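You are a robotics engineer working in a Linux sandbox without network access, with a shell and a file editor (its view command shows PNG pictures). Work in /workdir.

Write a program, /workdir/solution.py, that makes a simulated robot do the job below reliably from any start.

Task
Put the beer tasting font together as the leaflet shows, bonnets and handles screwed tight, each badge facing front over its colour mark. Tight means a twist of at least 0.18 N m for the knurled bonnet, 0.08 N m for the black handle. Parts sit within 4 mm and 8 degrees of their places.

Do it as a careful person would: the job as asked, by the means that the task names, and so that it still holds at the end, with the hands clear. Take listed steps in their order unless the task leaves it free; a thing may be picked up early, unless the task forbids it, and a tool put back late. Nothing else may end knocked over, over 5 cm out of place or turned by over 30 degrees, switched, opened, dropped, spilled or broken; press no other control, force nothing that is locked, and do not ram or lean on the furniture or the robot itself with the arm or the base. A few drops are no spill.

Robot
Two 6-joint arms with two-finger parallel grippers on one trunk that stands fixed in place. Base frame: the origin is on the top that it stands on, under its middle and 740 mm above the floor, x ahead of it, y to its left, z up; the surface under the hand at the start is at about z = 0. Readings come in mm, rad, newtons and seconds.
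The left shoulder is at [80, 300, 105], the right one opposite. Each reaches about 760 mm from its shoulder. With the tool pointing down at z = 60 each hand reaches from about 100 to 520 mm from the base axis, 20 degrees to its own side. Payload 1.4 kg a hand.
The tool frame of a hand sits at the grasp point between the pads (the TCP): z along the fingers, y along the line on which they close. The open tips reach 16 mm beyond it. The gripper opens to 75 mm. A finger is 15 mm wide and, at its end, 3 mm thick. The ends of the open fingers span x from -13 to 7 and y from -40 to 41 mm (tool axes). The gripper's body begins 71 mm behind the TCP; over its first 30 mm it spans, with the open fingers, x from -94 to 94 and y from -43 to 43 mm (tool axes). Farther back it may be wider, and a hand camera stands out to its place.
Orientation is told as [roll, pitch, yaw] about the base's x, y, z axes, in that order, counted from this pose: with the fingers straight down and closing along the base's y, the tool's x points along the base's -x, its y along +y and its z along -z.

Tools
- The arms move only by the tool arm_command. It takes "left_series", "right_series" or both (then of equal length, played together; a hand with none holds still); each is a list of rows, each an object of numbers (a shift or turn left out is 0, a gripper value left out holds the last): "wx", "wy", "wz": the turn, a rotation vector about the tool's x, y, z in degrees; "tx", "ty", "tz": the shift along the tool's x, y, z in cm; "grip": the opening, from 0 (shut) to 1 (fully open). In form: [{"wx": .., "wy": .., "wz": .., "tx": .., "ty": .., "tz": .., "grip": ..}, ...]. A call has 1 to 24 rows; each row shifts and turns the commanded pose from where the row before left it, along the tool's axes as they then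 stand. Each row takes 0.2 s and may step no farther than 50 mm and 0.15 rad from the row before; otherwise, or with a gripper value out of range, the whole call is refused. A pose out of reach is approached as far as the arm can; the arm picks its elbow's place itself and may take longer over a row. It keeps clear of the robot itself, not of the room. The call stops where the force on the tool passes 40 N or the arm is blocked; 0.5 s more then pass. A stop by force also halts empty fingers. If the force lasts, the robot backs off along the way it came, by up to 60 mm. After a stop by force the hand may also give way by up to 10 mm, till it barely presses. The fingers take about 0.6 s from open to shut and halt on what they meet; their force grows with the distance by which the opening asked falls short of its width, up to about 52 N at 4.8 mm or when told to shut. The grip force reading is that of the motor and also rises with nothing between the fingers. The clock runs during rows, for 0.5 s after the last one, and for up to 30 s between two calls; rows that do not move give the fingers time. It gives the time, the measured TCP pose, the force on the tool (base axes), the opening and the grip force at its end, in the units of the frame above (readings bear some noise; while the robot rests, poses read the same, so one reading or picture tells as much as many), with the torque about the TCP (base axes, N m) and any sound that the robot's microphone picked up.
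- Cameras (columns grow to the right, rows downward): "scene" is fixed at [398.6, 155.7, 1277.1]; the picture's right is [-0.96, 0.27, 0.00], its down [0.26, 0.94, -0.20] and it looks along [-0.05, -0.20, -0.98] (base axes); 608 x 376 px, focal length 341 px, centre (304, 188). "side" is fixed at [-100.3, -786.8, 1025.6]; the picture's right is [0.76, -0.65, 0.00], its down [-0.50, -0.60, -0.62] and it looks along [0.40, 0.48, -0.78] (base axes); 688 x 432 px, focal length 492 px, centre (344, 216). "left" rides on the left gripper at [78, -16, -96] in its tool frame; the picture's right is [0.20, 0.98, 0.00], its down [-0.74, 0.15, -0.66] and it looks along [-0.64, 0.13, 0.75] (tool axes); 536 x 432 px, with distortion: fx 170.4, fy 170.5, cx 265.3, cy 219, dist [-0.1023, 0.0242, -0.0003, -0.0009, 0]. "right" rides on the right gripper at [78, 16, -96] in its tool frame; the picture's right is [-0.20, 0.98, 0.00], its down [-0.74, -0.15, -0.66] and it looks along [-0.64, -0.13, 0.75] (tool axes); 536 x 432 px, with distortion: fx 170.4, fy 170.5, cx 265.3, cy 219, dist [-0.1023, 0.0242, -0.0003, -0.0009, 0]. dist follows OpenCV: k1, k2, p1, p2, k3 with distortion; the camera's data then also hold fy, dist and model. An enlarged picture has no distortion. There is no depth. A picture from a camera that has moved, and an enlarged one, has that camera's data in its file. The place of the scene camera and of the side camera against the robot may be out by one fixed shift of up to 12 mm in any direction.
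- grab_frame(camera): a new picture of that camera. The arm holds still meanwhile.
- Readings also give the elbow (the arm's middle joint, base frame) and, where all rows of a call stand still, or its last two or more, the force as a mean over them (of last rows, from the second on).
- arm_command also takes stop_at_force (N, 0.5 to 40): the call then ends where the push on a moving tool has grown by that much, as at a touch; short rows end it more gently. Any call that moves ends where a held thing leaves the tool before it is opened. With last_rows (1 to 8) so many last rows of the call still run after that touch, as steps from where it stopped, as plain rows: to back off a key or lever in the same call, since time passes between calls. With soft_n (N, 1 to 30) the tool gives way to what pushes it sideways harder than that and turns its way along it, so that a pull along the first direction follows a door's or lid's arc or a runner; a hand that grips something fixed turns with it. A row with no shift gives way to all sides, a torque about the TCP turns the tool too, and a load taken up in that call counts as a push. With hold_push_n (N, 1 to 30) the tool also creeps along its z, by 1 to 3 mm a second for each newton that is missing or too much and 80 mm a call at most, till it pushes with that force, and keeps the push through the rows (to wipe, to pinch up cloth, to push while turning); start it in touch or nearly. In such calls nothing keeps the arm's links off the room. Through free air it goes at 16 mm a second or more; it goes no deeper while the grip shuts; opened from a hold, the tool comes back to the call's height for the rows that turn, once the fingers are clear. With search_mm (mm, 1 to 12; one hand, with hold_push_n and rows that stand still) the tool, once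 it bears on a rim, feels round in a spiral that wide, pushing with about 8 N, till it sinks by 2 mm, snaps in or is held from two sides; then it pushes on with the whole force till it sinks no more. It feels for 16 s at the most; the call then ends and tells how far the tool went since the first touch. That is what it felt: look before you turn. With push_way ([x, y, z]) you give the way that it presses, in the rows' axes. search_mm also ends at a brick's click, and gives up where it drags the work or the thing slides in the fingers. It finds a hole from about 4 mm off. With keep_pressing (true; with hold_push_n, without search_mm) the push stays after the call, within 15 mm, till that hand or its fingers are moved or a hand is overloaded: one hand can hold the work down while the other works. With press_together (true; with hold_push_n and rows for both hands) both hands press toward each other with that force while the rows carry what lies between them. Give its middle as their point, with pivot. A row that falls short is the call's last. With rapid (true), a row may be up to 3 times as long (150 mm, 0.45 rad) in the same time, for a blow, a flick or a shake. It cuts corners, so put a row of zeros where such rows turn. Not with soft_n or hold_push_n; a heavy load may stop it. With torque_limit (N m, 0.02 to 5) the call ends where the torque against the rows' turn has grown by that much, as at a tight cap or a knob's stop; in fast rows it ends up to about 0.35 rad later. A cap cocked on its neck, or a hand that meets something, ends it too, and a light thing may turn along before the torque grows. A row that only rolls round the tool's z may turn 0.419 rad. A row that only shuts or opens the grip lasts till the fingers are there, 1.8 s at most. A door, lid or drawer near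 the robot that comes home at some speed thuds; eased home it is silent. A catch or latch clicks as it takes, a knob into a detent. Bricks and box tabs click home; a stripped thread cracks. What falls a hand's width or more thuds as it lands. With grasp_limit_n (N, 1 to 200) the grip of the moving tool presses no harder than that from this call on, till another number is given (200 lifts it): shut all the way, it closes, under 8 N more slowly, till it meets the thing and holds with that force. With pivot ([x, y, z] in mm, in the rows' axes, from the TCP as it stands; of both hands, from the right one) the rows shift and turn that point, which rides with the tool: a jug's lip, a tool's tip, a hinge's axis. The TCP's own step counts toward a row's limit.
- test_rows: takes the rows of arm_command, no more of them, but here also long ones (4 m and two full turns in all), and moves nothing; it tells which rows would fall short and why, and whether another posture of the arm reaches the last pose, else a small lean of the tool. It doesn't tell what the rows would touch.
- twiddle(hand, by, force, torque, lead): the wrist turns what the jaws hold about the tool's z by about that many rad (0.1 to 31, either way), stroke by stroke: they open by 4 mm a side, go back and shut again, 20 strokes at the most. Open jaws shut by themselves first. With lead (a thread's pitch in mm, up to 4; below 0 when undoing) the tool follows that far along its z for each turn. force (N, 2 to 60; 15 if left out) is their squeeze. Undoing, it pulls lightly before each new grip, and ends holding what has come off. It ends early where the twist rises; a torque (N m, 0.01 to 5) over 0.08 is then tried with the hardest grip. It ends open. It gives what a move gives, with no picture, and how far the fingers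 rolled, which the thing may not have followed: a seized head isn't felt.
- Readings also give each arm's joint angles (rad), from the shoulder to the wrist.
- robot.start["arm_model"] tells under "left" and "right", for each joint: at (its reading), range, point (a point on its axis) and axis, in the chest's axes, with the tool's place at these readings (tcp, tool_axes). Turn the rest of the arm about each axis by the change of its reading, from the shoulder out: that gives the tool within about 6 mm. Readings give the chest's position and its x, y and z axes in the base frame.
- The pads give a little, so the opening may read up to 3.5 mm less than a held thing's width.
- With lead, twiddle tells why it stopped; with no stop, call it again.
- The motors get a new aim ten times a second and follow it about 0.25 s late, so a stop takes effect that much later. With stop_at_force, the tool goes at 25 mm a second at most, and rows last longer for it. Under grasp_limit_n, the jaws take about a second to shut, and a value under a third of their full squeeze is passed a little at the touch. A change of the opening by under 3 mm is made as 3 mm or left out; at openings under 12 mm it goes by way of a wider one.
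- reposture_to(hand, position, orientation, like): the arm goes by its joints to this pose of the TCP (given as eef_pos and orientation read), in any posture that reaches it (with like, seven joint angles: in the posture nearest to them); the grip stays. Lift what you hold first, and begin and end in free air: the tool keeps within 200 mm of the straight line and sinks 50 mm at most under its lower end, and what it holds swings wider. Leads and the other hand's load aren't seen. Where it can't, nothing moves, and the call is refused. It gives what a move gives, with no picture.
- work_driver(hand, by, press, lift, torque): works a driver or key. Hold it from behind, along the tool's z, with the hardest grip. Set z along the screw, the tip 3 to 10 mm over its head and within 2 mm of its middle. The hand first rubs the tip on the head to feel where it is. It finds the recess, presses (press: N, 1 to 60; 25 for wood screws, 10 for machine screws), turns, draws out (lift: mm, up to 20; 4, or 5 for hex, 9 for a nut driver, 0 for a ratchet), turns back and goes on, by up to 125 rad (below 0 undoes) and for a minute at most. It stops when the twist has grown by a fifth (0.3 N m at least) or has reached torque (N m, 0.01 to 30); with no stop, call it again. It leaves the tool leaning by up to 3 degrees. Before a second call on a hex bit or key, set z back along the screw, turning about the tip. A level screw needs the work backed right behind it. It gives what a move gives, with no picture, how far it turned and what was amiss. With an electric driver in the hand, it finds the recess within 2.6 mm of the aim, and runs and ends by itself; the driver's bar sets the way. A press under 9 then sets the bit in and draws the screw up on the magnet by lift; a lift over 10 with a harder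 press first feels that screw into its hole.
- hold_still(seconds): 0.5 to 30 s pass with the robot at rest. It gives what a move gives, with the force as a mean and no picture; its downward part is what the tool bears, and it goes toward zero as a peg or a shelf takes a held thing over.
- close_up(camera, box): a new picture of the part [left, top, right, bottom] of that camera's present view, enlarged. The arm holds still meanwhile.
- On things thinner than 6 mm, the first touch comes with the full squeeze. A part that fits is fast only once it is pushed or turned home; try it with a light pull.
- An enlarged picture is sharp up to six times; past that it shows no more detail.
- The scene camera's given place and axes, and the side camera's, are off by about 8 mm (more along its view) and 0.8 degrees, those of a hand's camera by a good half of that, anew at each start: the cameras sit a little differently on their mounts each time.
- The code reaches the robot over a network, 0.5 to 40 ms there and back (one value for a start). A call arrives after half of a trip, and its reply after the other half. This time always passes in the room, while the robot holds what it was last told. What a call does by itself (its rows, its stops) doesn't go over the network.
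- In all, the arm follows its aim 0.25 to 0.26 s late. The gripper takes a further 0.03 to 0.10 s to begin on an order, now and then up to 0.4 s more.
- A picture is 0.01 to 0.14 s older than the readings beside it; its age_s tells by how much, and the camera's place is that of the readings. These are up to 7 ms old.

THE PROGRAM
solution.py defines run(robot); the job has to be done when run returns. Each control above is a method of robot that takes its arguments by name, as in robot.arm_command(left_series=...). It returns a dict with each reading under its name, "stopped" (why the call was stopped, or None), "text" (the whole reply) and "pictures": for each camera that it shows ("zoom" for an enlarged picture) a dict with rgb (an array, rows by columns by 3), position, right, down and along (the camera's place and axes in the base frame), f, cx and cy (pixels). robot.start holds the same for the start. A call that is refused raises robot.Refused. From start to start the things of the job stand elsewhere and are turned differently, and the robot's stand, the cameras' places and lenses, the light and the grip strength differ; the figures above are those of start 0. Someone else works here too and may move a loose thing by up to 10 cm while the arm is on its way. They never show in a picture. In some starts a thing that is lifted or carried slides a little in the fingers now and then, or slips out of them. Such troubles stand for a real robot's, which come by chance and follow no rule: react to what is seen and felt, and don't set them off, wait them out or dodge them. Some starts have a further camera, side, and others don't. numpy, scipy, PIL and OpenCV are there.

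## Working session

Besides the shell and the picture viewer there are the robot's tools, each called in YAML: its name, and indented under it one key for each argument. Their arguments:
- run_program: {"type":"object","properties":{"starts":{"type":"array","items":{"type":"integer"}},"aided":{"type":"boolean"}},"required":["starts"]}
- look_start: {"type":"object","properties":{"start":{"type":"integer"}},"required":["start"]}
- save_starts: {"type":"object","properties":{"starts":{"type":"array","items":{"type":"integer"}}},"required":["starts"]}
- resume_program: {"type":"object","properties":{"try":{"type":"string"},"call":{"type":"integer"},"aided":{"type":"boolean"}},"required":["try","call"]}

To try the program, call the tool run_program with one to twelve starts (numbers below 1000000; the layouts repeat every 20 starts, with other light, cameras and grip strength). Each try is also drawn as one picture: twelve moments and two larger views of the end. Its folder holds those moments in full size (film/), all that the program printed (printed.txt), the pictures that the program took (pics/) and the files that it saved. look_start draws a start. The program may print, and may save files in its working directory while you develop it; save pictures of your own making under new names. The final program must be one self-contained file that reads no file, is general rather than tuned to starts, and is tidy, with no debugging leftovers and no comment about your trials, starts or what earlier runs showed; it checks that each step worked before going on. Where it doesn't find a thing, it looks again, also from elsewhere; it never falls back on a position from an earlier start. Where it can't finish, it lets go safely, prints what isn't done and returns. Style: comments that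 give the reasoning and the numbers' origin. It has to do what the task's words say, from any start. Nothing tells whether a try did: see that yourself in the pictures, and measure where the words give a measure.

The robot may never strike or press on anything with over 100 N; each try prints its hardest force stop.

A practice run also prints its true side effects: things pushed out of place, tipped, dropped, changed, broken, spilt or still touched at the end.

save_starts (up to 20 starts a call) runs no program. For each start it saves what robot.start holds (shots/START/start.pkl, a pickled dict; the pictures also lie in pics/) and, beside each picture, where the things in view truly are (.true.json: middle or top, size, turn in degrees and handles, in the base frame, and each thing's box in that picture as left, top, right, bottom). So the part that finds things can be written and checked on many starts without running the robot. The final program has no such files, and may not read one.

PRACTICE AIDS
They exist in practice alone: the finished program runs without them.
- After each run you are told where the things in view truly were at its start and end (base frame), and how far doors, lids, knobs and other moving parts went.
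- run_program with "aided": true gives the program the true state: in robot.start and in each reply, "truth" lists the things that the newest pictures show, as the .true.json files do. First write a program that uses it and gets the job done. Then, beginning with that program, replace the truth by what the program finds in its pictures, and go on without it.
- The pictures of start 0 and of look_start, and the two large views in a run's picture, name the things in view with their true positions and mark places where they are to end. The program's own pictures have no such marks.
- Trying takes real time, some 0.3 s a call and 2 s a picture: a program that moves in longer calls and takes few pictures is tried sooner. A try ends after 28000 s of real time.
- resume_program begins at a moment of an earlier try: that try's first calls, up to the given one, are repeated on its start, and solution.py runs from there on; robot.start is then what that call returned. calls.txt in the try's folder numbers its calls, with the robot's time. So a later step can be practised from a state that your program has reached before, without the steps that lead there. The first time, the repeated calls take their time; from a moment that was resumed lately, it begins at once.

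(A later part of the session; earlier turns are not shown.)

```bash
cd /workdir; cat /tmp/o1; echo; cat /tmp/o2; cat par; cat dev/p6.py; cat src/a_geom.py src/b_vision.py
```

```text
0 D 0.96 66 0.3 1s | D 0.52 90 0.5 1s | D 0.2 70 1 1s | 
1 D 0.92 72 0.3 1s | D 0.78 70 1 0s | NONE -0.04 [ 400. -342.   21.] 50s | 
2 NONE -1.0 [ 108. -377.   12.] 36s | D 0.2 70 1 1s | NONE -0.12 [ 346. -462.   21.] 37s | 
3 D 0.95 66 0.3 1s | R 0.98 70 1 48s | D 0.23 70 1 1s | 
4 D 0.95 90 0.5 2s | D 0.09 90 0.5 1s | NONE -0.75 [ 349. -340.   24.] 46s | 
5 NONE -1.0 [ 271. -299.   12.] 46s | D 0.27 90 0.7 1s | D 0.62 105 0.5 1s | 
6 D 0.91 105 0.5 2s | D 0.2 72 0.3 1s | D 0.45 70 1 1s | 
7 D 0.18 80 0.5 1s | NONE -0.98 [ 433. -254.   12.] 36s | R 0.88 70 1 35s | 
8 D 0.92 72 0.3 1s | D 0.18 90 0.7 1s | NONE -0.2 [ 512. -190.   12.] 47s | 
9 D 0.76 105 0.7 1s | NONE -1.0 [ 512. -287.   12.] 38s | D 0.39 70 1 1s | 

#!/bin/bash
export OMP_NUM_THREADS=1 OPENBLAS_NUM_THREADS=1
python $1 0 1 2 3 4 5 6 7 8 9 > /tmp/o1 2>&1 & python $1 10 11 12 13 14 15 16 17 18 19 > /tmp/o2 2>&1; wait; cat /tmp/o1 /tmp/o2
exec(open('dev/off.py').read())
kind=os.environ.get('KIND','handle');N=int(os.environ.get('N',3))
for k in map(int,sys.argv[1:]):
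    b=fake(k);b.parts=[t for t in b.things if t.kind];rng=np.random.default_rng(k);print(k,end=' ')
    t,g=parts(b,'tray')[0],parts(b,'grid')[0];t.T=b.font.T@flat(TRAY_X,0,math.pi/2,8.2);g.T=shift(0,0,16)@t.T
    order=list(HEIGHTS)
    for kk in order[:order.index(kind)]:
        for p,y in zip(parts(b,kk),(95,0,-95)): p.T=b.font.T@shift(TAP_X,y,HEIGHTS[kk][0])
    for n in range(N):
        p=parts(b,kind)[n%3];T0=p.T;b.forget(p)
        while True:
            pt=T0[:3,3]+np.r_[rng.normal(0,35,2),0];p.T=lying(b,p,pt,rng.uniform(0,6.28)) if kind in RINGS else flat(*pt[:2],0,ground(b,pt))
            pts=apply(p.T,part_outline(p)[:,:3])
            if min(o.distance(pts).min() for o in b.things)>-1.5: break
        b.put(p,p.T);goal=Stop(p,b.font.T@shift(TAP_X*(kind!='badge'),(95,0,-95)[(n+k)%3],HEIGHTS[kind][1]),HEIGHTS[kind][2]-HEIGHTS[kind][1]);t0=time.time()
        try: c=next_carry(b,goal);print('D' if c.end is goal else 'R',round(c.ease,2),round(lean_of(c.grasp.G@FINGERS_DOWN)/DEG),c.grasp.cost,f'{time.time()-t0:.0f}s',end=' | ')
        except Failed:
            s=Stop(p,p.T,16);print('NONE',round(max(s.best(a,g)[0] for a in b.arms.values() for g in list_grasps(kind)),2),p.centre().round(),f'{time.time()-t0:.0f}s',end=' | ')
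        p.T=T0
    print()
import functools
import itertools
import math

import cv2
import numpy as np
from scipy.spatial import ConvexHull
from scipy.spatial.transform import Rotation

DEG = math.pi / 180
X, Y, Z = np.eye(3)


class Failed(Exception):
    """A step could not be done; the message says which."""


class Lost(Failed):
    """The part is not where it was believed to be, and has to be looked for."""


# ======================================================================== geometry
# Poses are 4 x 4 matrices in mm. A twist is a shift followed by a rotation vector.

def pose(R=np.eye(3), p=(0, 0, 0)):
    T = np.eye(4)
    T[:3, :3], T[:3, 3] = R, p
    return T


def shift(x=0., y=0., z=0.):
    return pose(p=(x, y, z))


def rotation(vector):
    return cv2.Rodrigues(np.asarray(vector, float))[0]


def turn(axis, angle):
    return pose(rotation(np.asarray(axis) * angle))


def rotvec(R):
    sine = np.array([R[2, 1] - R[1, 2], R[0, 2] - R[2, 0], R[1, 0] - R[0, 1]]) / 2
    size, cosine = np.linalg.norm(sine), (R[0, 0] + R[1, 1] + R[2, 2] - 1) / 2
    if size < 1e-6:
        return sine if cosine > 0 else cv2.Rodrigues(np.array(R[:3, :3]))[0].ravel()
    return sine * math.atan2(size, cosine) / size


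def twist(x):
    return pose(rotation(x[3:]), x[:3])


def untwist(T):
    return np.r_[T[:3, 3], rotvec(T)]


def inv(T):
    return pose(T[:3, :3].T, -T[:3, :3].T @ T[:3, 3])


def apply(T, points):
    return np.asarray(points, float) @ T[:3, :3].T + T[:3, 3]


def adjoint(T):
    """Carries a small twist from the frame T into the frame that T is given in."""
    A = np.kron(np.eye(2), T[:3, :3])
    A[:3, 3:] = np.cross(T[:3, 3], T[:3, :3].T).T
    return A


def unit(v):
    v = np.asarray(v, float)
    return v / np.maximum(np.linalg.norm(v, axis=-1, keepdims=True), 1e-12)


def across(u):
    a = unit(np.cross(u, Y if abs(u[1]) < .9 else X))
    return a, np.cross(u, a)


def flat(x, y, yaw=0., z=0.):
    return shift(x, y, z) @ turn(Z, yaw)


def yaw_of(T):
    return math.atan2(T[1, 0], T[0, 0])


def lean_of(T):
    return math.acos(np.clip(T[2, 2], -1, 1))


def between(A, B, share):
    return pose(A[:3, :3] @ rotation(share * rotvec(inv(A) @ B)),
                A[:3, 3] + share * (B[:3, 3] - A[:3, 3]))


def apart(A, B):
    """Distance and angle between two poses."""
    return np.linalg.norm(A[:3, 3] - B[:3, 3]), np.linalg.norm(rotvec(inv(A) @ B))


def spread(*sigmas):
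    return np.diag(np.square(np.hstack(sigmas)))


def lattice(*axes):
    """All combinations of steps; an axis is (reach, step), or 0 to stay put."""
    steps = [np.arange(-round(a[0] / a[1]), round(a[0] / a[1]) + 1) * a[1] if a else [0.]
             for a in axes]
    return np.stack(np.meshgrid(*steps, indexing='ij'), -1).reshape(-1, len(axes)).astype(float)


# ======================================================================== kinematics
# Link lengths and joint ranges are those of robot.start["arm_model"], in a chain that
# points straight up at zero: yaw, three pitch joints, a sideways joint and the roll.

SIDE = {'left': 1, 'right': -1}
FINGERS_DOWN = pose(np.diag([-1., 1., -1.]))
JOINT_AXES = np.array([Z, Y, Y, Y, X, Z])
LINKS = np.array([[20, 0, 0], [0, 0, 264], [-60, 0, 245], [0, 0, 74], [0, 0, 0], [44, 0, 166.3]])
# The elbow's lower bound keeps the arm 0.25 rad short of stretched, where it is unsteady.
JOINT_RANGE = np.array([[-2.5, 2.5], [-1.536, 2.059], [.49, 3.054],
                        [-1.536, 1.536], [-1.536, 1.536], [-2.059, 2.059]])

JOINT_LEVERS = np.array([480, 480, 380, 240, 170, 100])     # mm that the hand moves per rad


def arm_base(hand):
    return np.array([60., 300. * SIDE[hand], 105.])


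def pointing(position, heading=0., tilt=0.):
    """Tool pose with the fingers swung up from straight down by tilt, toward heading."""
    return flat(*position[:2], heading, position[2]) @ turn(Y, -tilt) @ FINGERS_DOWN


def chain(hand, q):
    """A point on each joint's axis, the axes, and the tool's pose."""
    R, p, points, axes = np.eye(3), arm_base(hand), [], []
    for angle, axis, link in zip(q, JOINT_AXES, LINKS):
        points.append(p)
        axes.append(R @ axis)
        R = R @ rotation(axis * angle)
        p = p + R @ link
    return np.array(points), np.array(axes), pose(R, p)


def solve_joints(hand, T):
    """Elbow-up joint angles for a tool pose; out of reach, the elbow comes out straight."""
    R = T[:3, :3]
    wrist = T[:3, 3] - R @ LINKS[5] - arm_base(hand)
    q0 = math.atan2(wrist[1], wrist[0])
    R = rotation(-q0 * Z) @ R
    q4 = -math.asin(min(max(R[1, 2], -1), 1))
    pitch = math.atan2(R[0, 2], R[2, 2]) % (2 * math.pi)
    rest = rotation(-q4 * X) @ rotation(-pitch * Y) @ R
    out = math.hypot(wrist[0], wrist[1]) - LINKS[0, 0] - LINKS[3, 2] * math.sin(pitch)
    up = wrist[2] - LINKS[3, 2] * math.cos(pitch)
    upper, fore = LINKS[1, 2], math.hypot(LINKS[2, 0], LINKS[2, 2])
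    bend = math.acos(min(max((out ** 2 + up ** 2 - upper ** 2 - fore ** 2) / (2 * upper * fore), -1), 1))
    q1 = math.atan2(out, up) - math.atan2(fore * math.sin(bend), upper + fore * math.cos(bend))
    q2 = bend + math.atan2(-LINKS[2, 0], LINKS[2, 2])
    return np.array([q0, q1, q2, pitch - q1 - q2, q4, math.atan2(rest[1, 0], rest[0, 0])])


def joint_room(q):
    """How far (rad) the joint nearest to an end of its range is from it."""
    return min((q - JOINT_RANGE[:, 0]).min(), (JOINT_RANGE[:, 1] - q).min())


def gravity_torques(points, axes, T):
    """Rough load on each joint (N m), from masses guessed by the links' sizes."""
    centres = np.array([(points[1] + points[2]) / 2, (points[2] + points[3]) / 2, points[4],
                        points[4] + 35 * axes[5], apply(T, [-40, 0, -90])])
    weights = np.triu(np.ones((6, 5)), -1) * [1.2, .9, .45, .4, .65] * 9.81e-3
    arms = centres[None] - points[:, None]
    return (weights * (arms[..., 0] * axes[:, None, 1] - arms[..., 1] * axes[:, None, 0])).sum(1)


# ======================================================================== solids
# Things are modelled by a few solids. Each can list the edges that it shows to an eye, tell
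# which sight lines it blocks, and give its distance from points. Its "look" weighs red, green
# and blue so that the sum rises from the background to the solid; ANY takes any contrast.

ANY, DARK, WHITE, WARM = (0., 0., 0.), (-1 / 3,) * 3, (0., 0., 1.), (1., 0., -1.)
FLAT_END, NO_END = 'flat', None


def samples(length, gap):
    count = int(np.clip(length / gap, 1, 120))
    return (np.arange(count) + .5) / count


class Solid:
    """edges() yields points, tangent, outward direction and the number of faces seen there:
    one on an outline, two on a crease. A weight of 0 marks a solid that is not looked for."""

    def __init__(self, look=ANY, weight=1.):
        self.look, self.weight = look, weight

    def hides(self, eye, sights):
        return np.zeros(len(sights), bool)

    def distance(self, points):
        return np.full(len(points), np.inf)


class Hull(Solid):
    """The convex hull of some corners, grown by a margin. It only blocks the view."""

    def __init__(self, corners, margin=0.):
        super().__init__(weight=0)
        planes = np.unique(ConvexHull(corners).equations.round(5), axis=0)
        self.normals, self.offsets = planes[:, :3], planes[:, 3] - margin

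    def hides(self, eye, sights):
        rate = sights @ self.normals.T
        t = -(self.normals @ eye + self.offsets) / np.where(rate == 0, 1e-9, rate)
        return np.where(rate < 0, t, 0).max(1) < np.where(rate >= 0, t, 1).min(1).clip(max=1)

    def distance(self, points):
        return (points @ self.normals.T + self.offsets).max(1)


class Box(Solid):
    axes = (0, 1, 2) # OLDCK
    """With face (an outward normal), only the rim of that face is looked for; and only the
    edges that run along the given axes."""

    def __init__(self, corner, opposite, look=ANY, weight=1., face=None, axes=(0, 1, 2)):
        super().__init__(look, weight)
        self.lo, self.hi = np.minimum(corner, opposite) * 1., np.maximum(corner, opposite) * 1.
        self.face, self.axes = face, axes

    def edges(self, eye, gap):
        for a, sb, sc in itertools.product(self.axes, (-1, 1), (-1, 1)):
            along, n1, n2 = np.eye(3)[[a, a - 1, a - 2]] * [[1], [sb], [sc]]
            if self.face is not None and (n1 + n2) @ self.face < .5:
                continue
            start, length = np.where(n1 + n2 > 0, self.hi, self.lo), (self.hi - self.lo)[a]
            points = start + np.outer(samples(length, gap(start + along * length / 2)) * length, along)
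            if self.face is None:
                yield points, along, n1 + n2, int((eye - start) @ n1 > 0) + int((eye - start) @ n2 > 0)
            else:
                yield points, along, n1 + n2 - self.face, int((eye - start) @ self.face > 0)

    def hides(self, eye, sights):
        sights = np.where(sights == 0, 1e-9, sights)
        a, b = (self.lo - eye) / sights, (self.hi - eye) / sights
        return np.minimum(a, b).max(1).clip(min=0) < np.maximum(a, b).min(1).clip(max=1)

    def distance(self, points):
        d = np.maximum(self.lo - points, points - self.hi)
        return np.linalg.norm(np.maximum(d, 0), axis=1) + np.minimum(d.max(1), 0)


class Rod(Solid):
    """A cylinder or cone from a to b. An end is FLAT_END, NO_END (its rim is not looked for)
    or, on a rounded shape, the slope (radius per length) of the cone that carries on."""

    def __init__(self, a, b, r0, r1=None, look=ANY, weight=1., ends=(FLAT_END, FLAT_END), sides=True):
        super().__init__(look, weight)
        self.a, self.b = np.array(a, float), np.array(b, float)
        self.length, self.axis = np.linalg.norm(self.b - self.a), unit(self.b - self.a)
        self.r0, self.r1, self.ends, self.sides = r0, r0 if r1 is None else r1, ends, sides
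        self.slope, self.plane = (self.r1 - r0) / self.length, np.array(across(self.axis))

    def edges(self, eye, gap):
        u = self.axis
        for end, centre, r, way in zip(self.ends, (self.a, self.b), (self.r0, self.r1), (-1, 1)):
            if end is not NO_END:
                radial, tangent = circle(self.plane, r, gap(centre))
                points = centre + r * radial
                this = unit(radial - self.slope * u)
                beyond = way * u if end == FLAT_END else unit(radial - end * u)
                faces = (((eye - points) * this).sum(1) > 0) * 1 + (((eye - points) * beyond).sum(1) > 0)
                yield points, tangent, this + beyond, faces if end == FLAT_END else faces % 2
        height = (eye - self.a) @ u
        out = eye - self.a - height * u
        cosine = (self.r0 + self.slope * height) / max(np.linalg.norm(out), 1e-6)
        if self.sides and abs(cosine) < 1:
            for way in (-1, 1):
                radial = cosine * unit(out) + way * math.sqrt(1 - cosine ** 2) * (unit(out) @ self.plane[0] * self.plane[1] - unit(out) @ self.plane[1] * self.plane[0])
                along, t = u + self.slope * radial, samples(self.length, gap((self.a + self.b) / 2))
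                yield self.a + self.r0 * radial + np.outer(t * self.length, along), unit(along), radial, 1

    def hides(self, eye, sights):
        height, rise = (eye - self.a) @ self.axis, sights @ self.axis
        out, drift = self.plane @ (eye - self.a), sights @ self.plane.T
        ends = np.array([[-height], [self.length - height]]) / np.where(rise == 0, 1e-9, rise)
        t0, t1 = ends.min(0).clip(min=0), ends.max(0).clip(max=1)
        r = self.r0 + self.slope * height - .3
        a = (drift ** 2).sum(1) - (self.slope * rise) ** 2
        b, c = drift @ out - r * self.slope * rise, out @ out - r * r
        t = np.array([t0, t1, np.clip(-b / np.where(a == 0, 1e-9, a), t0, t1)])
        return (t0 < t1) & (((a * t + 2 * b) * t + c).min(0) < 0)

    def distance(self, points):
        height = (points - self.a) @ self.axis
        out = (np.linalg.norm((points - self.a) @ self.plane.T, axis=1)
               - self.r0 - self.slope * np.clip(height, 0, self.length))
        height = np.maximum(-height, height - self.length)
        return np.hypot(np.maximum(out, 0), np.maximum(height, 0)) + np.minimum(np.maximum(out, height), 0)


class Ball(Solid):
    def __init__(self, centre, r, look=ANY, weight=1.):
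        super().__init__(look, weight)
        self.centre, self.r = np.array(centre, float), r

    def edges(self, eye, gap):
        u, cosine = unit(eye - self.centre), min(self.r / np.linalg.norm(eye - self.centre), .99)
        radial, tangent = circle(np.array(across(u)), self.r, gap(self.centre))
        yield self.centre + self.r * (cosine * u + math.sqrt(1 - cosine ** 2) * radial), tangent, radial, 1

    def hides(self, eye, sights):
        t = np.clip(sights @ (self.centre - eye) / (sights ** 2).sum(1), 0, 1)
        return np.linalg.norm(eye + t[:, None] * sights - self.centre, axis=1) < self.r - .3

    def distance(self, points):
        return np.linalg.norm(points - self.centre, axis=1) - self.r


class Ring(Solid):
    """The rim of a round patch or hole on a face with this normal."""

    def __init__(self, centre, normal, r, look=ANY, weight=1.):
        super().__init__(look, weight)
        self.centre, self.normal, self.r = np.array(centre, float), normal, r

    def edges(self, eye, gap):
        radial, tangent = circle(np.array(across(self.normal)), self.r, gap(self.centre))
        yield self.centre + self.r * radial, tangent, radial, int((eye - self.centre) @ self.normal > 0)


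class Line(Solid):
    def __init__(self, a, b, outward, look=ANY, weight=1.):
        super().__init__(look, weight)
        self.a, self.b, self.outward = np.array(a, float), np.array(b, float), np.array(outward, float)

    def edges(self, eye, gap):
        t = samples(np.linalg.norm(self.b - self.a), gap((self.a + self.b) / 2))
        yield self.a + np.outer(t, self.b - self.a), unit(self.b - self.a), self.outward, 1


def circle(plane, r, gap):
    t = samples(2 * math.pi * r, gap) * 2 * math.pi
    cos, sin = np.cos(t), np.sin(t)
    return np.column_stack([cos, sin]) @ plane, np.column_stack([-sin, cos]) @ plane


def upright(x, y, z0, z1, r0, r1=None, **how):
    return Rod((x, y, z0), (x, y, z1), r0, r1, **how)


def turned(profile, **how):
    """A rounded convex shape about z, from (height, radius) pairs, flat on top."""
    slopes = [(b[1] - a[1]) / (b[0] - a[0]) for a, b in zip(profile, profile[1:])]
    return [upright(0, 0, a[0], b[0], a[1], b[1], ends=(NO_END, end), **how)
            for a, b, end in zip(profile, profile[1:], slopes[1:] + [-99.])]


class Thing:
    """Solids with a pose T, all within radius of the point middle (in the thing's axes).
    doubt is the covariance of the twist by which T may be wrong."""

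    kind = board = None

    def __init__(self, name, solids, middle, radius, T=None):
        self.name, self.solids, self.middle, self.radius, self.T = name, solids, middle, radius, T
        self.doubt = np.zeros((6, 6))

    def centre(self):
        return apply(self.T, self.middle)

    def distance(self, points):
        local = apply(inv(self.T), points)
        return np.min([solid.distance(local) for solid in self.solids], 0)

    def hides(self, eye, sights):
        hidden = np.zeros(len(sights), bool)
        near = np.flatnonzero(Ball(self.centre(), self.radius).hides(eye, sights))
        if len(near):
            eye, sights = apply(inv(self.T), eye), sights[near] @ self.T[:3, :3]
            hidden[near] = np.any([s.hides(eye, sights) for s in self.solids], 0)
        return hidden


# ======================================================================== edge fitting

class Picture:
    """A picture with its lens and the pose C of its camera (x right, y down, z ahead)."""

    def __init__(self, data, C=None):
        self.rgb, self.f, self.dist = data['rgb'], data['f'], data.get('dist')
        self.scale = np.array([data['f'], data.get('fy') or data['f']])
        # The given centre counts from the picture's corner, arrays from the first pixel's middle.
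        self.centre = np.array([data['cx'], data['cy']]) - .5
        self.size = np.array(self.rgb.shape[1::-1])
        axes = np.column_stack([data['right'], data['down'], data['along']])
        self.C = pose(rotation(rotvec(axes)), data['position']) if C is None else C
        self.cache = {}

    def pixels(self, points):
        """Pixels of points that are given in the camera's axes."""
        xy = points[..., :2] / np.maximum(points[..., 2:], 1e-3)
        if self.dist is not None:
            k1, k2, p1, p2, k3 = self.dist
            r2 = np.minimum((xy ** 2).sum(-1, keepdims=True), 6.)
            xy = xy * (1 + r2 * (k1 + r2 * (k2 + r2 * k3)) + 2 * xy @ [[p2], [p1]]) + r2 * [p2, p1]
        return self.centre + self.scale * xy

    def shows(self, points, border=3):
        uv = self.pixels(points)
        return (((uv > border) & (uv < self.size - 1 - border)).all(-1)
                & (np.hypot(points[..., 0], points[..., 1]) < 2.4 * points[..., 2]))

    def blurred(self, sigma):
        if sigma not in self.cache:
            self.cache[sigma] = cv2.GaussianBlur(self.rgb.astype(np.float32), (0, 0), sigma)
        return self.cache[sigma]

    def gradients(self, sigma):
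        """Colour gradients relative to the brightness, so that the light does not matter."""
        if ('gradients', sigma) not in self.cache:
            image = self.blurred(sigma)
            gain = sigma / (image.mean(2, keepdims=True) + 30)
            self.cache['gradients', sigma] = np.stack([np.gradient(image, axis=k) * gain for k in (1, 0)], 2)
        return self.cache['gradients', sigma]


FINE_REACH = 4.     # mrad: half a millimetre at the fingers, about how true the models are
# Columns of a table of edge points.
POINT, TANGENT, OUTWARD, LOOK, WEIGHT, SOLID = slice(0, 3), slice(3, 6), slice(6, 9), slice(9, 12), 12, 13


def seen_edges(picture, solids, T, blockers=(), spacing=5):
    """Edge points, spacing pixels apart, that solids at the pose T show in the picture."""
    to_camera = inv(picture.C) @ T
    eye, tables = inv(to_camera)[:3, 3], [np.zeros((0, 14))]

    def gap(point):
        return spacing * math.dist(point, eye) / picture.f

    for k, solid in enumerate(solids):
        for points, tangent, outward, faces in solid.edges(eye, gap) if solid.weight else ():
            e = np.zeros((len(points), 14))
            e[:, POINT], e[:, TANGENT], e[:, OUTWARD], e[:, WEIGHT], e[:, SOLID] = points, tangent, outward, faces, k
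            e[e[:, WEIGHT] == 1, LOOK] = solid.look
            e[:, WEIGHT] = solid.weight * np.array([0, 1, .5])[e[:, WEIGHT].astype(int)]
            tables.append(e)
    e = np.concatenate(tables)
    e = e[(e[:, WEIGHT] > 0) & picture.shows(apply(to_camera, e[:, POINT]))]
    # Sight lines stop 0.6 mm short, or a face that merely ends at an edge would hide it.
    sights = e[:, POINT] - eye - .6 * unit(e[:, POINT] - eye)
    hidden = np.zeros(len(e), bool)
    for k, solid in enumerate(solids):
        hidden |= solid.hides(eye, sights) & (e[:, SOLID] != k)
    for thing in blockers:
        hidden |= thing.hides(picture.C[:3, 3], sights @ T[:3, :3].T)
    return e[~hidden]


def edge_pixels(picture, e, to_camera):
    """Pixel, inward normal and tangent of each edge point."""
    uv, ahead, outside = (picture.pixels(apply(to_camera, e[:, POINT] + .2 * step))
                          for step in (0, e[:, TANGENT], e[:, OUTWARD]))
    tangent = unit(ahead - uv)
    normal = tangent[:, ::-1] * [-1, 1]
    return uv, normal * np.where((normal * (outside - uv)).sum(1) > 0, -1, 1)[:, None], tangent


def edge_rates(picture, e, to_camera, uv, normal):
    """Pixels that each edge point moves along its normal, per unit of a twist of the model."""
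    moved = picture.pixels(apply(to_camera, e[:, None, POINT] + .01 * np.eye(3)))
    rate = ((moved - uv[:, None]) * normal[:, None]).sum(2) / .01
    return np.hstack([rate, np.cross(e[:, POINT], rate)])


def edge_candidates(picture, uv, normal, tangent, look, reach):
    """Offset along the normal and relative contrast of the three best edges near each point."""
    step, image = max(.5, reach / 16), picture.blurred(round(max(.7, reach / 8), 1))
    d = np.arange(-reach - 2 * step, reach + 2.5 * step, step)
    line = uv[:, None] + d[:, None] * normal[:, None]
    profile = sum(cv2.remap(image, (line + side * max(step, 1) * tangent[:, None]).astype(np.float32), None,
                            cv2.INTER_LINEAR, borderMode=cv2.BORDER_REPLICATE) for side in (-1.3, 0, 1.3)) / 3
    slope = (profile[:, 2:] - profile[:, :-2]) / (2 * step)
    strength = np.where(look.any(1)[:, None], (slope * look[:, None]).sum(2), np.linalg.norm(slope, axis=2) / 1.7)
    a, b, c = strength[:, :-2], strength[:, 1:-1], strength[:, 2:]
    contrast = np.where((b >= a) & (b > c), b / (profile[:, 2:-2].mean(2) + 30), 0)
    offset = d[2:-2] + step * .5 * (a - c) / np.minimum(a - 2 * b + c, -1e-6)
    best = np.argsort(-contrast, 1)[:, :3]
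    return np.take_along_axis(offset, best, 1), np.take_along_axis(contrast, best, 1)


class Fit:
    """Moves a model from the pose T by the twist x that lays its edges on the pictures'.

    views pairs each picture with the model's solids, and prior is the covariance of x. reaches
    are the shrinking distances (mrad of view) within which edges are sought. hits counts the
    edge points found and score is their share. all_round is that share with all sides of the
    outline counting alike, so that two parallel lines do not pass for a pin."""

    def __init__(self, views, T, prior, reaches, blockers=(), start=None):
        self.x = np.zeros(6) if start is None else np.array(start, float)
        self.T, self.cov = T @ twist(self.x), prior
        stiffness = np.linalg.inv(prior)
        for k, reach in enumerate(reaches):
            if k in (0, len(reaches) // 2):
                edges = [(p, seen_edges(p, solids, self.T, blockers)) for p, solids in views]
            found = [self._search(p, e, reach) for p, e in edges if len(e) > 2]
            if not found:
                self.score = self.all_round = self.hits = 0.
                return
            self._step(*map(np.concatenate, zip(*found)), stiffness)
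            self.T = T @ twist(self.x)

    def _search(self, picture, e, reach):
        to_camera, reach = inv(picture.C) @ self.T, max(1.5, reach * picture.f / 1000)
        uv, normal, tangent = edge_pixels(picture, e, to_camera)
        side = np.round(np.arctan2(*normal.T) * 4 / math.pi).astype(int) % 8
        return (edge_rates(picture, e, to_camera, uv, normal), e[:, WEIGHT], np.full(len(e), reach), side,
                *edge_candidates(picture, uv, normal, tangent, e[:, LOOK], reach))

    def _step(self, J, weight, reach, side, offsets, contrasts, stiffness):
        """Robust least squares, in which each point takes its likeliest candidate anew.
        A contrast of 0.008 is the cameras' grain; from 0.05 on an edge is plain."""
        d, rows = np.zeros(6), np.arange(len(J))
        for width in np.outer((.6, .6, .3, .3, .3, .3), reach):
            errors = offsets - (J @ d)[:, None]
            pick = (np.minimum(contrasts, .12) * np.exp(-.5 * (errors / width[:, None]) ** 2)).argmax(1)
            error, contrast = errors[rows, pick], contrasts[rows, pick] - .008
            w = weight * np.clip(contrast / .04, 0, 1) / (4 * width * (1 + (error / width) ** 2)) ** 2
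            self.cov = np.linalg.inv(J.T @ (J * w[:, None]) + stiffness)
            d = self.cov @ (J.T @ (offsets[rows, pick] * w) - stiffness @ self.x)
        self.x = untwist(twist(self.x) @ twist(d))
        found = np.clip(contrast / .02, 0, 1) * np.exp(-.5 * (error / np.maximum(.7, reach / 3)) ** 2)
        self.hits = weight @ found
        self.score = self.hits / weight.sum()
        evened = weight / (np.bincount(side, weight)[side] + .03 * weight.sum())
        self.all_round = evened @ found / evened.sum()


def search(views, T, prior, blockers=(), budget=3000, keep=3):
    """The best Fit, begun from those of many trial poses whose edges match best.

    The trials fill the prior out to 2.7 sigma, most densely where the pictures change most, and
    3 mm at least, by which the play in a joint can shift the view. A narrow picture joins the
    trials only if no wider one from its camera is there."""
    root, seen = np.linalg.cholesky(prior + spread([1.2] * 3, [0] * 3)), []
    for picture, solids in views:
        if not any(p.C is picture.C and p.f < picture.f for p, _ in views):
            e = seen_edges(picture, solids, T, blockers)
            e = e[np.linspace(0, len(e) - 1, min(len(e), 200)).astype(int)]
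            if len(e) > 4:
                uv, normal, _ = edge_pixels(picture, e, inv(picture.C) @ T)
                seen.append((picture, e, normal, edge_rates(picture, e, inv(picture.C) @ T, uv, normal)))
    if not seen:
        return Fit(views, T, prior, (FINE_REACH,), blockers)
    rates = np.concatenate([rate * 1000 / picture.f for picture, _, _, rate in seen]) @ root
    squares, ways = np.linalg.eigh(rates.T @ rates / len(rates))
    motion, step = np.sqrt(squares.clip(min=1e-9)), max(3., 1500 / max(p.f for p, *_ in seen))
    while np.prod(2 * np.floor(2.7 * motion / step) + 1) > 2 * budget:
        step *= 1.1
    trials = lattice(*[(math.floor(2.7 * m / step), 1) for m in motion])
    trials = trials[np.linalg.norm(trials * step / motion, axis=1) < 2.9]
    twists = (trials * step / motion) @ (root @ ways).T
    scores = sum(edge_scores(*view[:3], T, twists, step) for view in seen)
    reaches = np.geomspace(2.5 * step, FINE_REACH, 6)
    fits = [Fit(views, T, prior, reaches, blockers)] if keep > 2 else []
    while len(fits) < keep and np.isfinite(scores.max()):
        fits.append(Fit(views, T, prior, reaches, blockers, twists[scores.argmax()]))
        scores[np.abs(trials - trials[scores.argmax()]).max(1) < 2] = -np.inf
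    return max(fits, key=lambda fit: fit.hits - .5 * fit.x @ np.linalg.solve(prior, fit.x))


def edge_scores(picture, e, normal, T, twists, step):
    """For each twist, the contrast across the edge points, in a picture blurred to the step."""
    gradients = picture.gradients(round(max(1., .7 * step * picture.f / 1000), 1))
    scores = []
    for some in np.array_split(twists, len(twists) // 1000 + 1):
        moved = e[:, POINT] @ Rotation.from_rotvec(some[:, 3:]).as_matrix().transpose(0, 2, 1) + some[:, None, :3]
        uv = picture.pixels(apply(inv(picture.C) @ T, moved)).round().astype(int)
        inside = uv.clip(0, picture.size - 1)
        slope = np.einsum('hnij,ni->hnj', gradients[inside[..., 1], inside[..., 0]], normal)
        strength = np.where(e[:, LOOK].any(1), (slope * e[:, LOOK]).sum(2), .5 * np.abs(slope.mean(2)))
        scores.append((strength.clip(-.03, .1) * (inside == uv).all(2)) @ e[:, WEIGHT])
    return np.concatenate(scores)
```

```bash
cd /workdir; cat src/c_models.py src/d_hand.py
```

```text
# ======================================================================== the things
# Sizes come from fitting these solids to hand-camera pictures from many sides.
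# The font's origin is on the table under its column; x points from the taps to the column.

TAP_X, TAP_PITCH, TAP_TOP, SOCKET_TOP = -89.9, 95., 197.7, 214.7
PLATE_TOP, FENCE_X, TRAY_X, BOARD_TOP = 8.2, -81.2, -109.2, 10.
BRIGHT = (1 / 3,) * 3
COLOURS = {'yellow': (0., 1., -1.), 'blue': (-1., 0., 1.), 'red': (1., -1., 0.)}


def font_model():
    solids = [Box((-194.4, -149, 0), (52.9, 149, PLATE_TOP), weight=.5),
              Box((FENCE_X, -141.8, PLATE_TOP), (-75.9, 141.8, 17.3), DARK),
              upright(0, 0, 22, 169.9, 27.2, look=WARM, ends=(NO_END, NO_END)),
              upright(0, 0, PLATE_TOP, 13.2, 43.4, look=WARM, weight=.5, sides=False),
              Rod((0, -132, 169.9), (0, 132, 169.9), 26.4, look=WARM)]
    solids += [Box((-132.5, s * 136.75, PLATE_TOP), (FENCE_X, s * 141.8, 17.3), DARK) for s in (-1, 1)]
    for y in (TAP_PITCH, 0, -TAP_PITCH):
        solids += [Box((-7.45, y - 14.45, 192), (7.45, y + 14.45, SOCKET_TOP), DARK),
                   Box((-7.75, y - 12.15, 200.6), (-7.45, y + 12.15, 212.1), BRIGHT, face=-X),
                   upright(TAP_X, y, 184, TAP_TOP, 11.05, ends=(NO_END, FLAT_END)),
                   upright(TAP_X, y, 154, 184, 13.5, ends=(NO_END, NO_END)),
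                   Rod((TAP_X, y, 166.2), (-33, y, 166.2), 7.9, weight=.5, ends=(NO_END, NO_END)),
                   Rod((-33, y, 166.2), (-15, y, 166.2), 15, weight=0),
                   upright(-111.5, y, 112, 141, 6, weight=.5, ends=(FLAT_END, NO_END)),
                   Rod((-111.5, y, 141), (-100, y, 160.7), 6, weight=.3, ends=(NO_END, NO_END))]
    return Thing('font', solids, (-70, 0, 100), 230)


def parts_board_model():
    solids = [Box((-109.2, -64.2, 0), (109.2, 64.2, BOARD_TOP), WARM), Box((-100, -60, BOARD_TOP), (100, -30, 21.2))]
    solids += [upright(x, 0, BOARD_TOP, 18, 7.2, look=DARK, weight=.3, ends=(NO_END, NO_END)) for x in (-75, 0, 75)]
    return Thing('parts board', solids, (0, 0, 10), 130)


def handle_board_model():
    solids = [Box((-109.4, -64.4, 0), (109.4, 64.4, BOARD_TOP), WARM)]
    solids += [Box((x - 7.55, -42.35, BOARD_TOP), (x + 7.55, -13.65, 25.8)) for x in (-75, 0, 75)]
    return Thing('handle board', solids, (0, 0, 10), 130)


def leaflet_model(width):
    """A card, 297 mm high, that leans back by 30 degrees on a stand. It faces -x."""
    corners = np.array([(0, 1, 0), (0, -1, 0), (148, -1, 257), (148, 1, 257)]) * [1, width / 2, 1]
    rim = [Line(a, b, (a + b) / 2 - corners.mean(0), BRIGHT) for a, b in zip(corners, np.roll(corners, 1, 0))]
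    return Thing('leaflet', rim + [Hull(np.vstack([corners, corners[:2] + 200 * X]), -1)], (90, 0, 110), 290)


def part_model(kind, colour=None):
    """A part's origin is the middle of its foot. A badge faces -x; tray and grid lie along x."""
    if kind == 'pin':
        # Chrome mirrors its surroundings along the outline, so the rims count for more.
        foot = dict(ends=(FLAT_END, NO_END))
        solids = [upright(0, 0, 0, 14, 3, **foot), Ball((0, 0, 19.7), 6.8, weight=.7),
                  upright(0, 0, 25.4, 50, 3.9, weight=.7, **foot), upright(0, 0, 50, 64.3, 3.95, **foot),
                  upright(0, 0, 64.3, 66, 3.95, 2.9, weight=2.)]
    elif kind == 'washer':
        # White, but in the hand's shade it is darker than what lies behind it.
        solids = [upright(0, 0, 0, 5, 10.45), Ring((0, 0, 5), Z, 4.8, weight=.5)]
    elif kind == 'bonnet':
        solids = [upright(0, 0, 0, 15.9, 15.6), Ring((0, 0, 15.9), Z, 4.8, DARK), Ring((0, 0, 0), -Z, 11.5)]
    elif kind == 'handle':
        solids = [upright(0, 0, 0, 15.7, 9.2, look=WARM)]
        solids += turned([(15.7, 9.2), (64.5, 13.25), (71, 12.05), (74.3, 5)], look=DARK)
    elif kind == 'badge':
        ink = {'yellow': DARK, None: ANY}.get(colour, BRIGHT)
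        solids = [Rod((-.2, 0, 47), (4, 0, 47), 29, look=DARK, ends=(NO_END, FLAT_END)),
                  Rod((-3.6, 0, 47), (-.2, 0, 47), 28.8, look=COLOURS.get(colour, ANY)),
                  Ring((-3.6, 0, 47), -X, 25.3, ink), Box((-3.5, -11, 0), (3.5, 11, 20), DARK, .5)]
    elif kind == 'tray':
        solids = [Box((-134.5, -27.7, 0), (134.5, 27.7, 21.5), DARK)]
    else:
        solids = [Box((-134.8, -27.8, 6.2), (134.8, 27.8, 13.8)), Box((-125.5, -20.3, 13.8), (125.5, 20.3, 13.81), DARK, face=Z)]
    height, radius = {'pin': (66, 35), 'washer': (5, 12), 'bonnet': (16, 19), 'handle': (75, 40),
                      'badge': (76, 42), 'tray': (22, 140), 'grid': (14, 140)}[kind]
    part = Thing(f'{colour} {kind}' if colour else kind, solids, (0, 0, height / 2), radius)
    part.kind, part.colour, part.height = kind, colour, height
    return part


# Where the parts belong on their boards: kind, y and z. They come in threes, 75 mm apart in x.
STORED = {'parts board': (('pin', -45, BOARD_TOP), ('washer', 0, 18), ('bonnet', 44.5, BOARD_TOP)),
          'handle board': (('handle', 45, BOARD_TOP), ('badge', -28, BOARD_TOP))}


# ======================================================================== the hand's shape
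# Tool axes; y counts from a pad's face. Measured in pictures of the gripper: each finger is a
# triangle with a straight edge on the camera's side and a long wing on the other.

FINGER = np.array([[7, 0, 16], [-6, 0, 16], [7, 3.4, 16], [-6, 3.4, 16], [14, 0, -66],
                   [13, 26, -52], [13, 26, -70], [-50, 0, -38], [-50, 12, -38], [-50, 20, -70], [-50, 0, -70]])
WING = np.array([[x, y, z] for x, z in ((-50, -38), (-50, -70), (-90, -63), (-90, -70)) for y in (0, 14)])
PAD_CORNER = np.array([7., 0., 16.])
FULL_WIDTH = 75.


def hand_solids(width, margin):
    fingers = [Hull((part + [0, width / 2, 0]) * [1, s, 1], margin) for part in (FINGER, WING) for s in (-1, 1)]
    return fingers + [Box((-94, -46, -64), (14, 46, -110), weight=0), upright(-44, 0, -200, -110, 38, weight=0)]


def finger_edges(width, eye):
    """The fingers' outlines as the hand's camera, at eye, sees them against the table."""
    lines = []
    for s in (-1, 1):
        def line(a, b, outward, weight=1.):
            a, b = ((np.array(p) + [0, width / 2, 0]) * [1, s, 1] for p in (a, b))
            lines.append(Line(a, b, np.array(outward) * [1, s, 1], DARK, weight))

        beside = s * eye[1] - width / 2
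        line((9.7, 8.1, -18.5), (11.6, 19.45, -48), Y)
        for y in (.6, 1.1):
            line((7, y, 16), (7, y + .3, 16), Z, 2.)
        if beside < -5:
            line((7.1, 3.5, 13.5), (9.4, 6.85, -13.5), Y)
            if width > 10:
                line((-6.2, -.3, 14), (-50.5, 2.2, -38), -Y)
        elif beside > 5 and width > 10:
            line((7, -.75, 14), (15.3, 2.4, -48), -Y)
    return lines


def hand_balls(width, eye):
    """Points with radii that cover the hand and its camera, for keeping clear of things."""
    balls = []
    for z in (16, 8, 0, -10, -20, -30, -40, -50, -60, -68):
        wing, edge = np.interp(-z, [-16, 38, 52, 63], [-6, -50, -64, -90]), np.interp(-z, [-16, 68], [7, 14])
        thick = np.interp(-z, [-16, 16, 52], [3.4, 7.5, 26])
        for x in np.linspace(wing, edge, int((edge - wing) / 11) + 2):
            outside = min(thick, np.interp(x, [-90, -50, 13], [14, 20, 26]))
            balls += [(x, s * (width / 2 + y), z, 0) for s in (-1, 1) for y in (0, outside)]
    balls += [(x, y, -84, 13) for x in np.linspace(-80, 0, 6) for y in (-31, -10, 10, 31)]
    balls += [(-88, y, -67, 8) for y in (-24, -12, 0, 12, 24)]
    balls += [(-44, 0, z, r) for z, r in ((-112, 34), (-140, 36), (-166, 42))]
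    lens = eye + [7, 0, -9]
    balls += [(*lens, 30)] + [(*(lens + t * ([-13, 0, -122] - lens)), 14) for t in (.35, .55, .75)]
    return np.array(balls)


def find_mount(pictures, widths, nominal):
    """The camera's pose in the tool's axes, from pictures of the fingers at several openings.
    It is within 13 mm and about half a degree of the nominal one."""
    for picture in pictures:
        picture.C = nominal.copy()
    views = [(p, finger_edges(w, nominal[:3, 3])) for p, w in zip(pictures, widths)]
    fit = search(views, np.eye(4), spread([5.5] * 3, [.003] * 3))
    return inv(fit.T) @ nominal, fit.score


# ======================================================================== the arm's errors

class Doubts:
    """The covariance of a Kalman filter over the errors of both arms and both boards."""

    SLOTS = {'left': slice(0, 30), 'right': slice(30, 60), 'parts board': slice(60, 66), 'handle board': slice(66, 72)}

    def __init__(self):
        self.cov = np.zeros((72, 72))

    def renew(self, name, cov, keep=0.):
        """Of name's errors the share keep stays, and new ones with this covariance are added."""
        shares = np.ones(72)
        shares[self.SLOTS[name]] = keep
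        self.cov *= np.outer(shares, shares)
        self.cov[self.SLOTS[name], self.SLOTS[name]] += cov

    def learn(self, rate, prior, fit):
        """A fit found the twist rate @ errors + others, of covariance prior. Returns the errors."""
        gain = self.cov @ rate.T @ np.linalg.inv(prior)
        self.cov -= gain @ (prior - fit.cov) @ gain.T
        return {name: gain[slot] @ fit.x for name, slot in self.SLOTS.items()}


class Posture:
    """Where the tool truly is at given joint readings, learnt from sightings of known things.

    x holds the joints' zero errors, the base's and the tool's offsets, the joints' give under
    gravity, and a rest that holds only near the last sighting. Together they reach 20 mm and
    6 degrees; what is left after a few sightings is about a millimetre."""

    ZERO, BASE, TOOL, GIVE, NEAR = slice(0, 6), slice(6, 12), slice(12, 18), slice(18, 24), slice(24, 30)
    NEAR_SIGMA = (.0015, .0015, .0015, .0025, .0025, .0025)
    BASE_PIVOT = shift(400, 0, 0)

    def __init__(self, hand, doubts):
        self.hand, self.doubts, self.last = hand, doubts, np.zeros(6)
        self.x = np.zeros(30)
        self.x[self.GIVE] = 0, .001, .001, .002, 0, 0
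        doubts.renew(hand, spread((.015, .015, .02, .04, .04, .05), (15, 15, 8, .02, .02, .015),
                                  [1.2] * 3, [.008] * 3, (0, .001, .0015, .005, .005, 0), self.NEAR_SIGMA))

    def nearness(self, q):
        return math.exp(-((q - self.last) ** 2).sum() / .5)

    def bent(self, q):
        load = gravity_torques(*chain(self.hand, q))
        return q + self.x[self.ZERO] + load * self.x[self.GIVE] + self.nearness(q) * self.x[self.NEAR]

    def base(self):
        return self.BASE_PIVOT @ twist(self.x[self.BASE]) @ inv(self.BASE_PIVOT)

    def tool(self, q):
        return self.base() @ chain(self.hand, self.bent(q))[2] @ twist(self.x[self.TOOL])

    def joints(self, T):
        """The readings at which the tool truly is at T."""
        q = want = solve_joints(self.hand, inv(self.base()) @ T @ inv(twist(self.x[self.TOOL])))
        for _ in range(2):
            q = q + want - self.bent(q)
        return q

    def move_to(self, q):
        """Prepares for a sighting at q. Returns the tool's world twist per unit of each error."""
        if not np.array_equal(q, self.last):
            keep = np.ones(30)
            keep[self.NEAR] = self.nearness(q)
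            self.x, self.last = self.x * keep, q
            self.doubts.renew(self.hand, spread([0] * 24, self.NEAR_SIGMA) * (1.05 - keep[-1] ** 2), keep)
        points, axes, T = chain(self.hand, self.bent(q))
        J = adjoint(self.base()) @ np.hstack([np.cross(points, axes), axes]).T
        return np.hstack([J, adjoint(self.BASE_PIVOT), adjoint(self.tool(q)), J * gravity_torques(points, axes, T), J])
```

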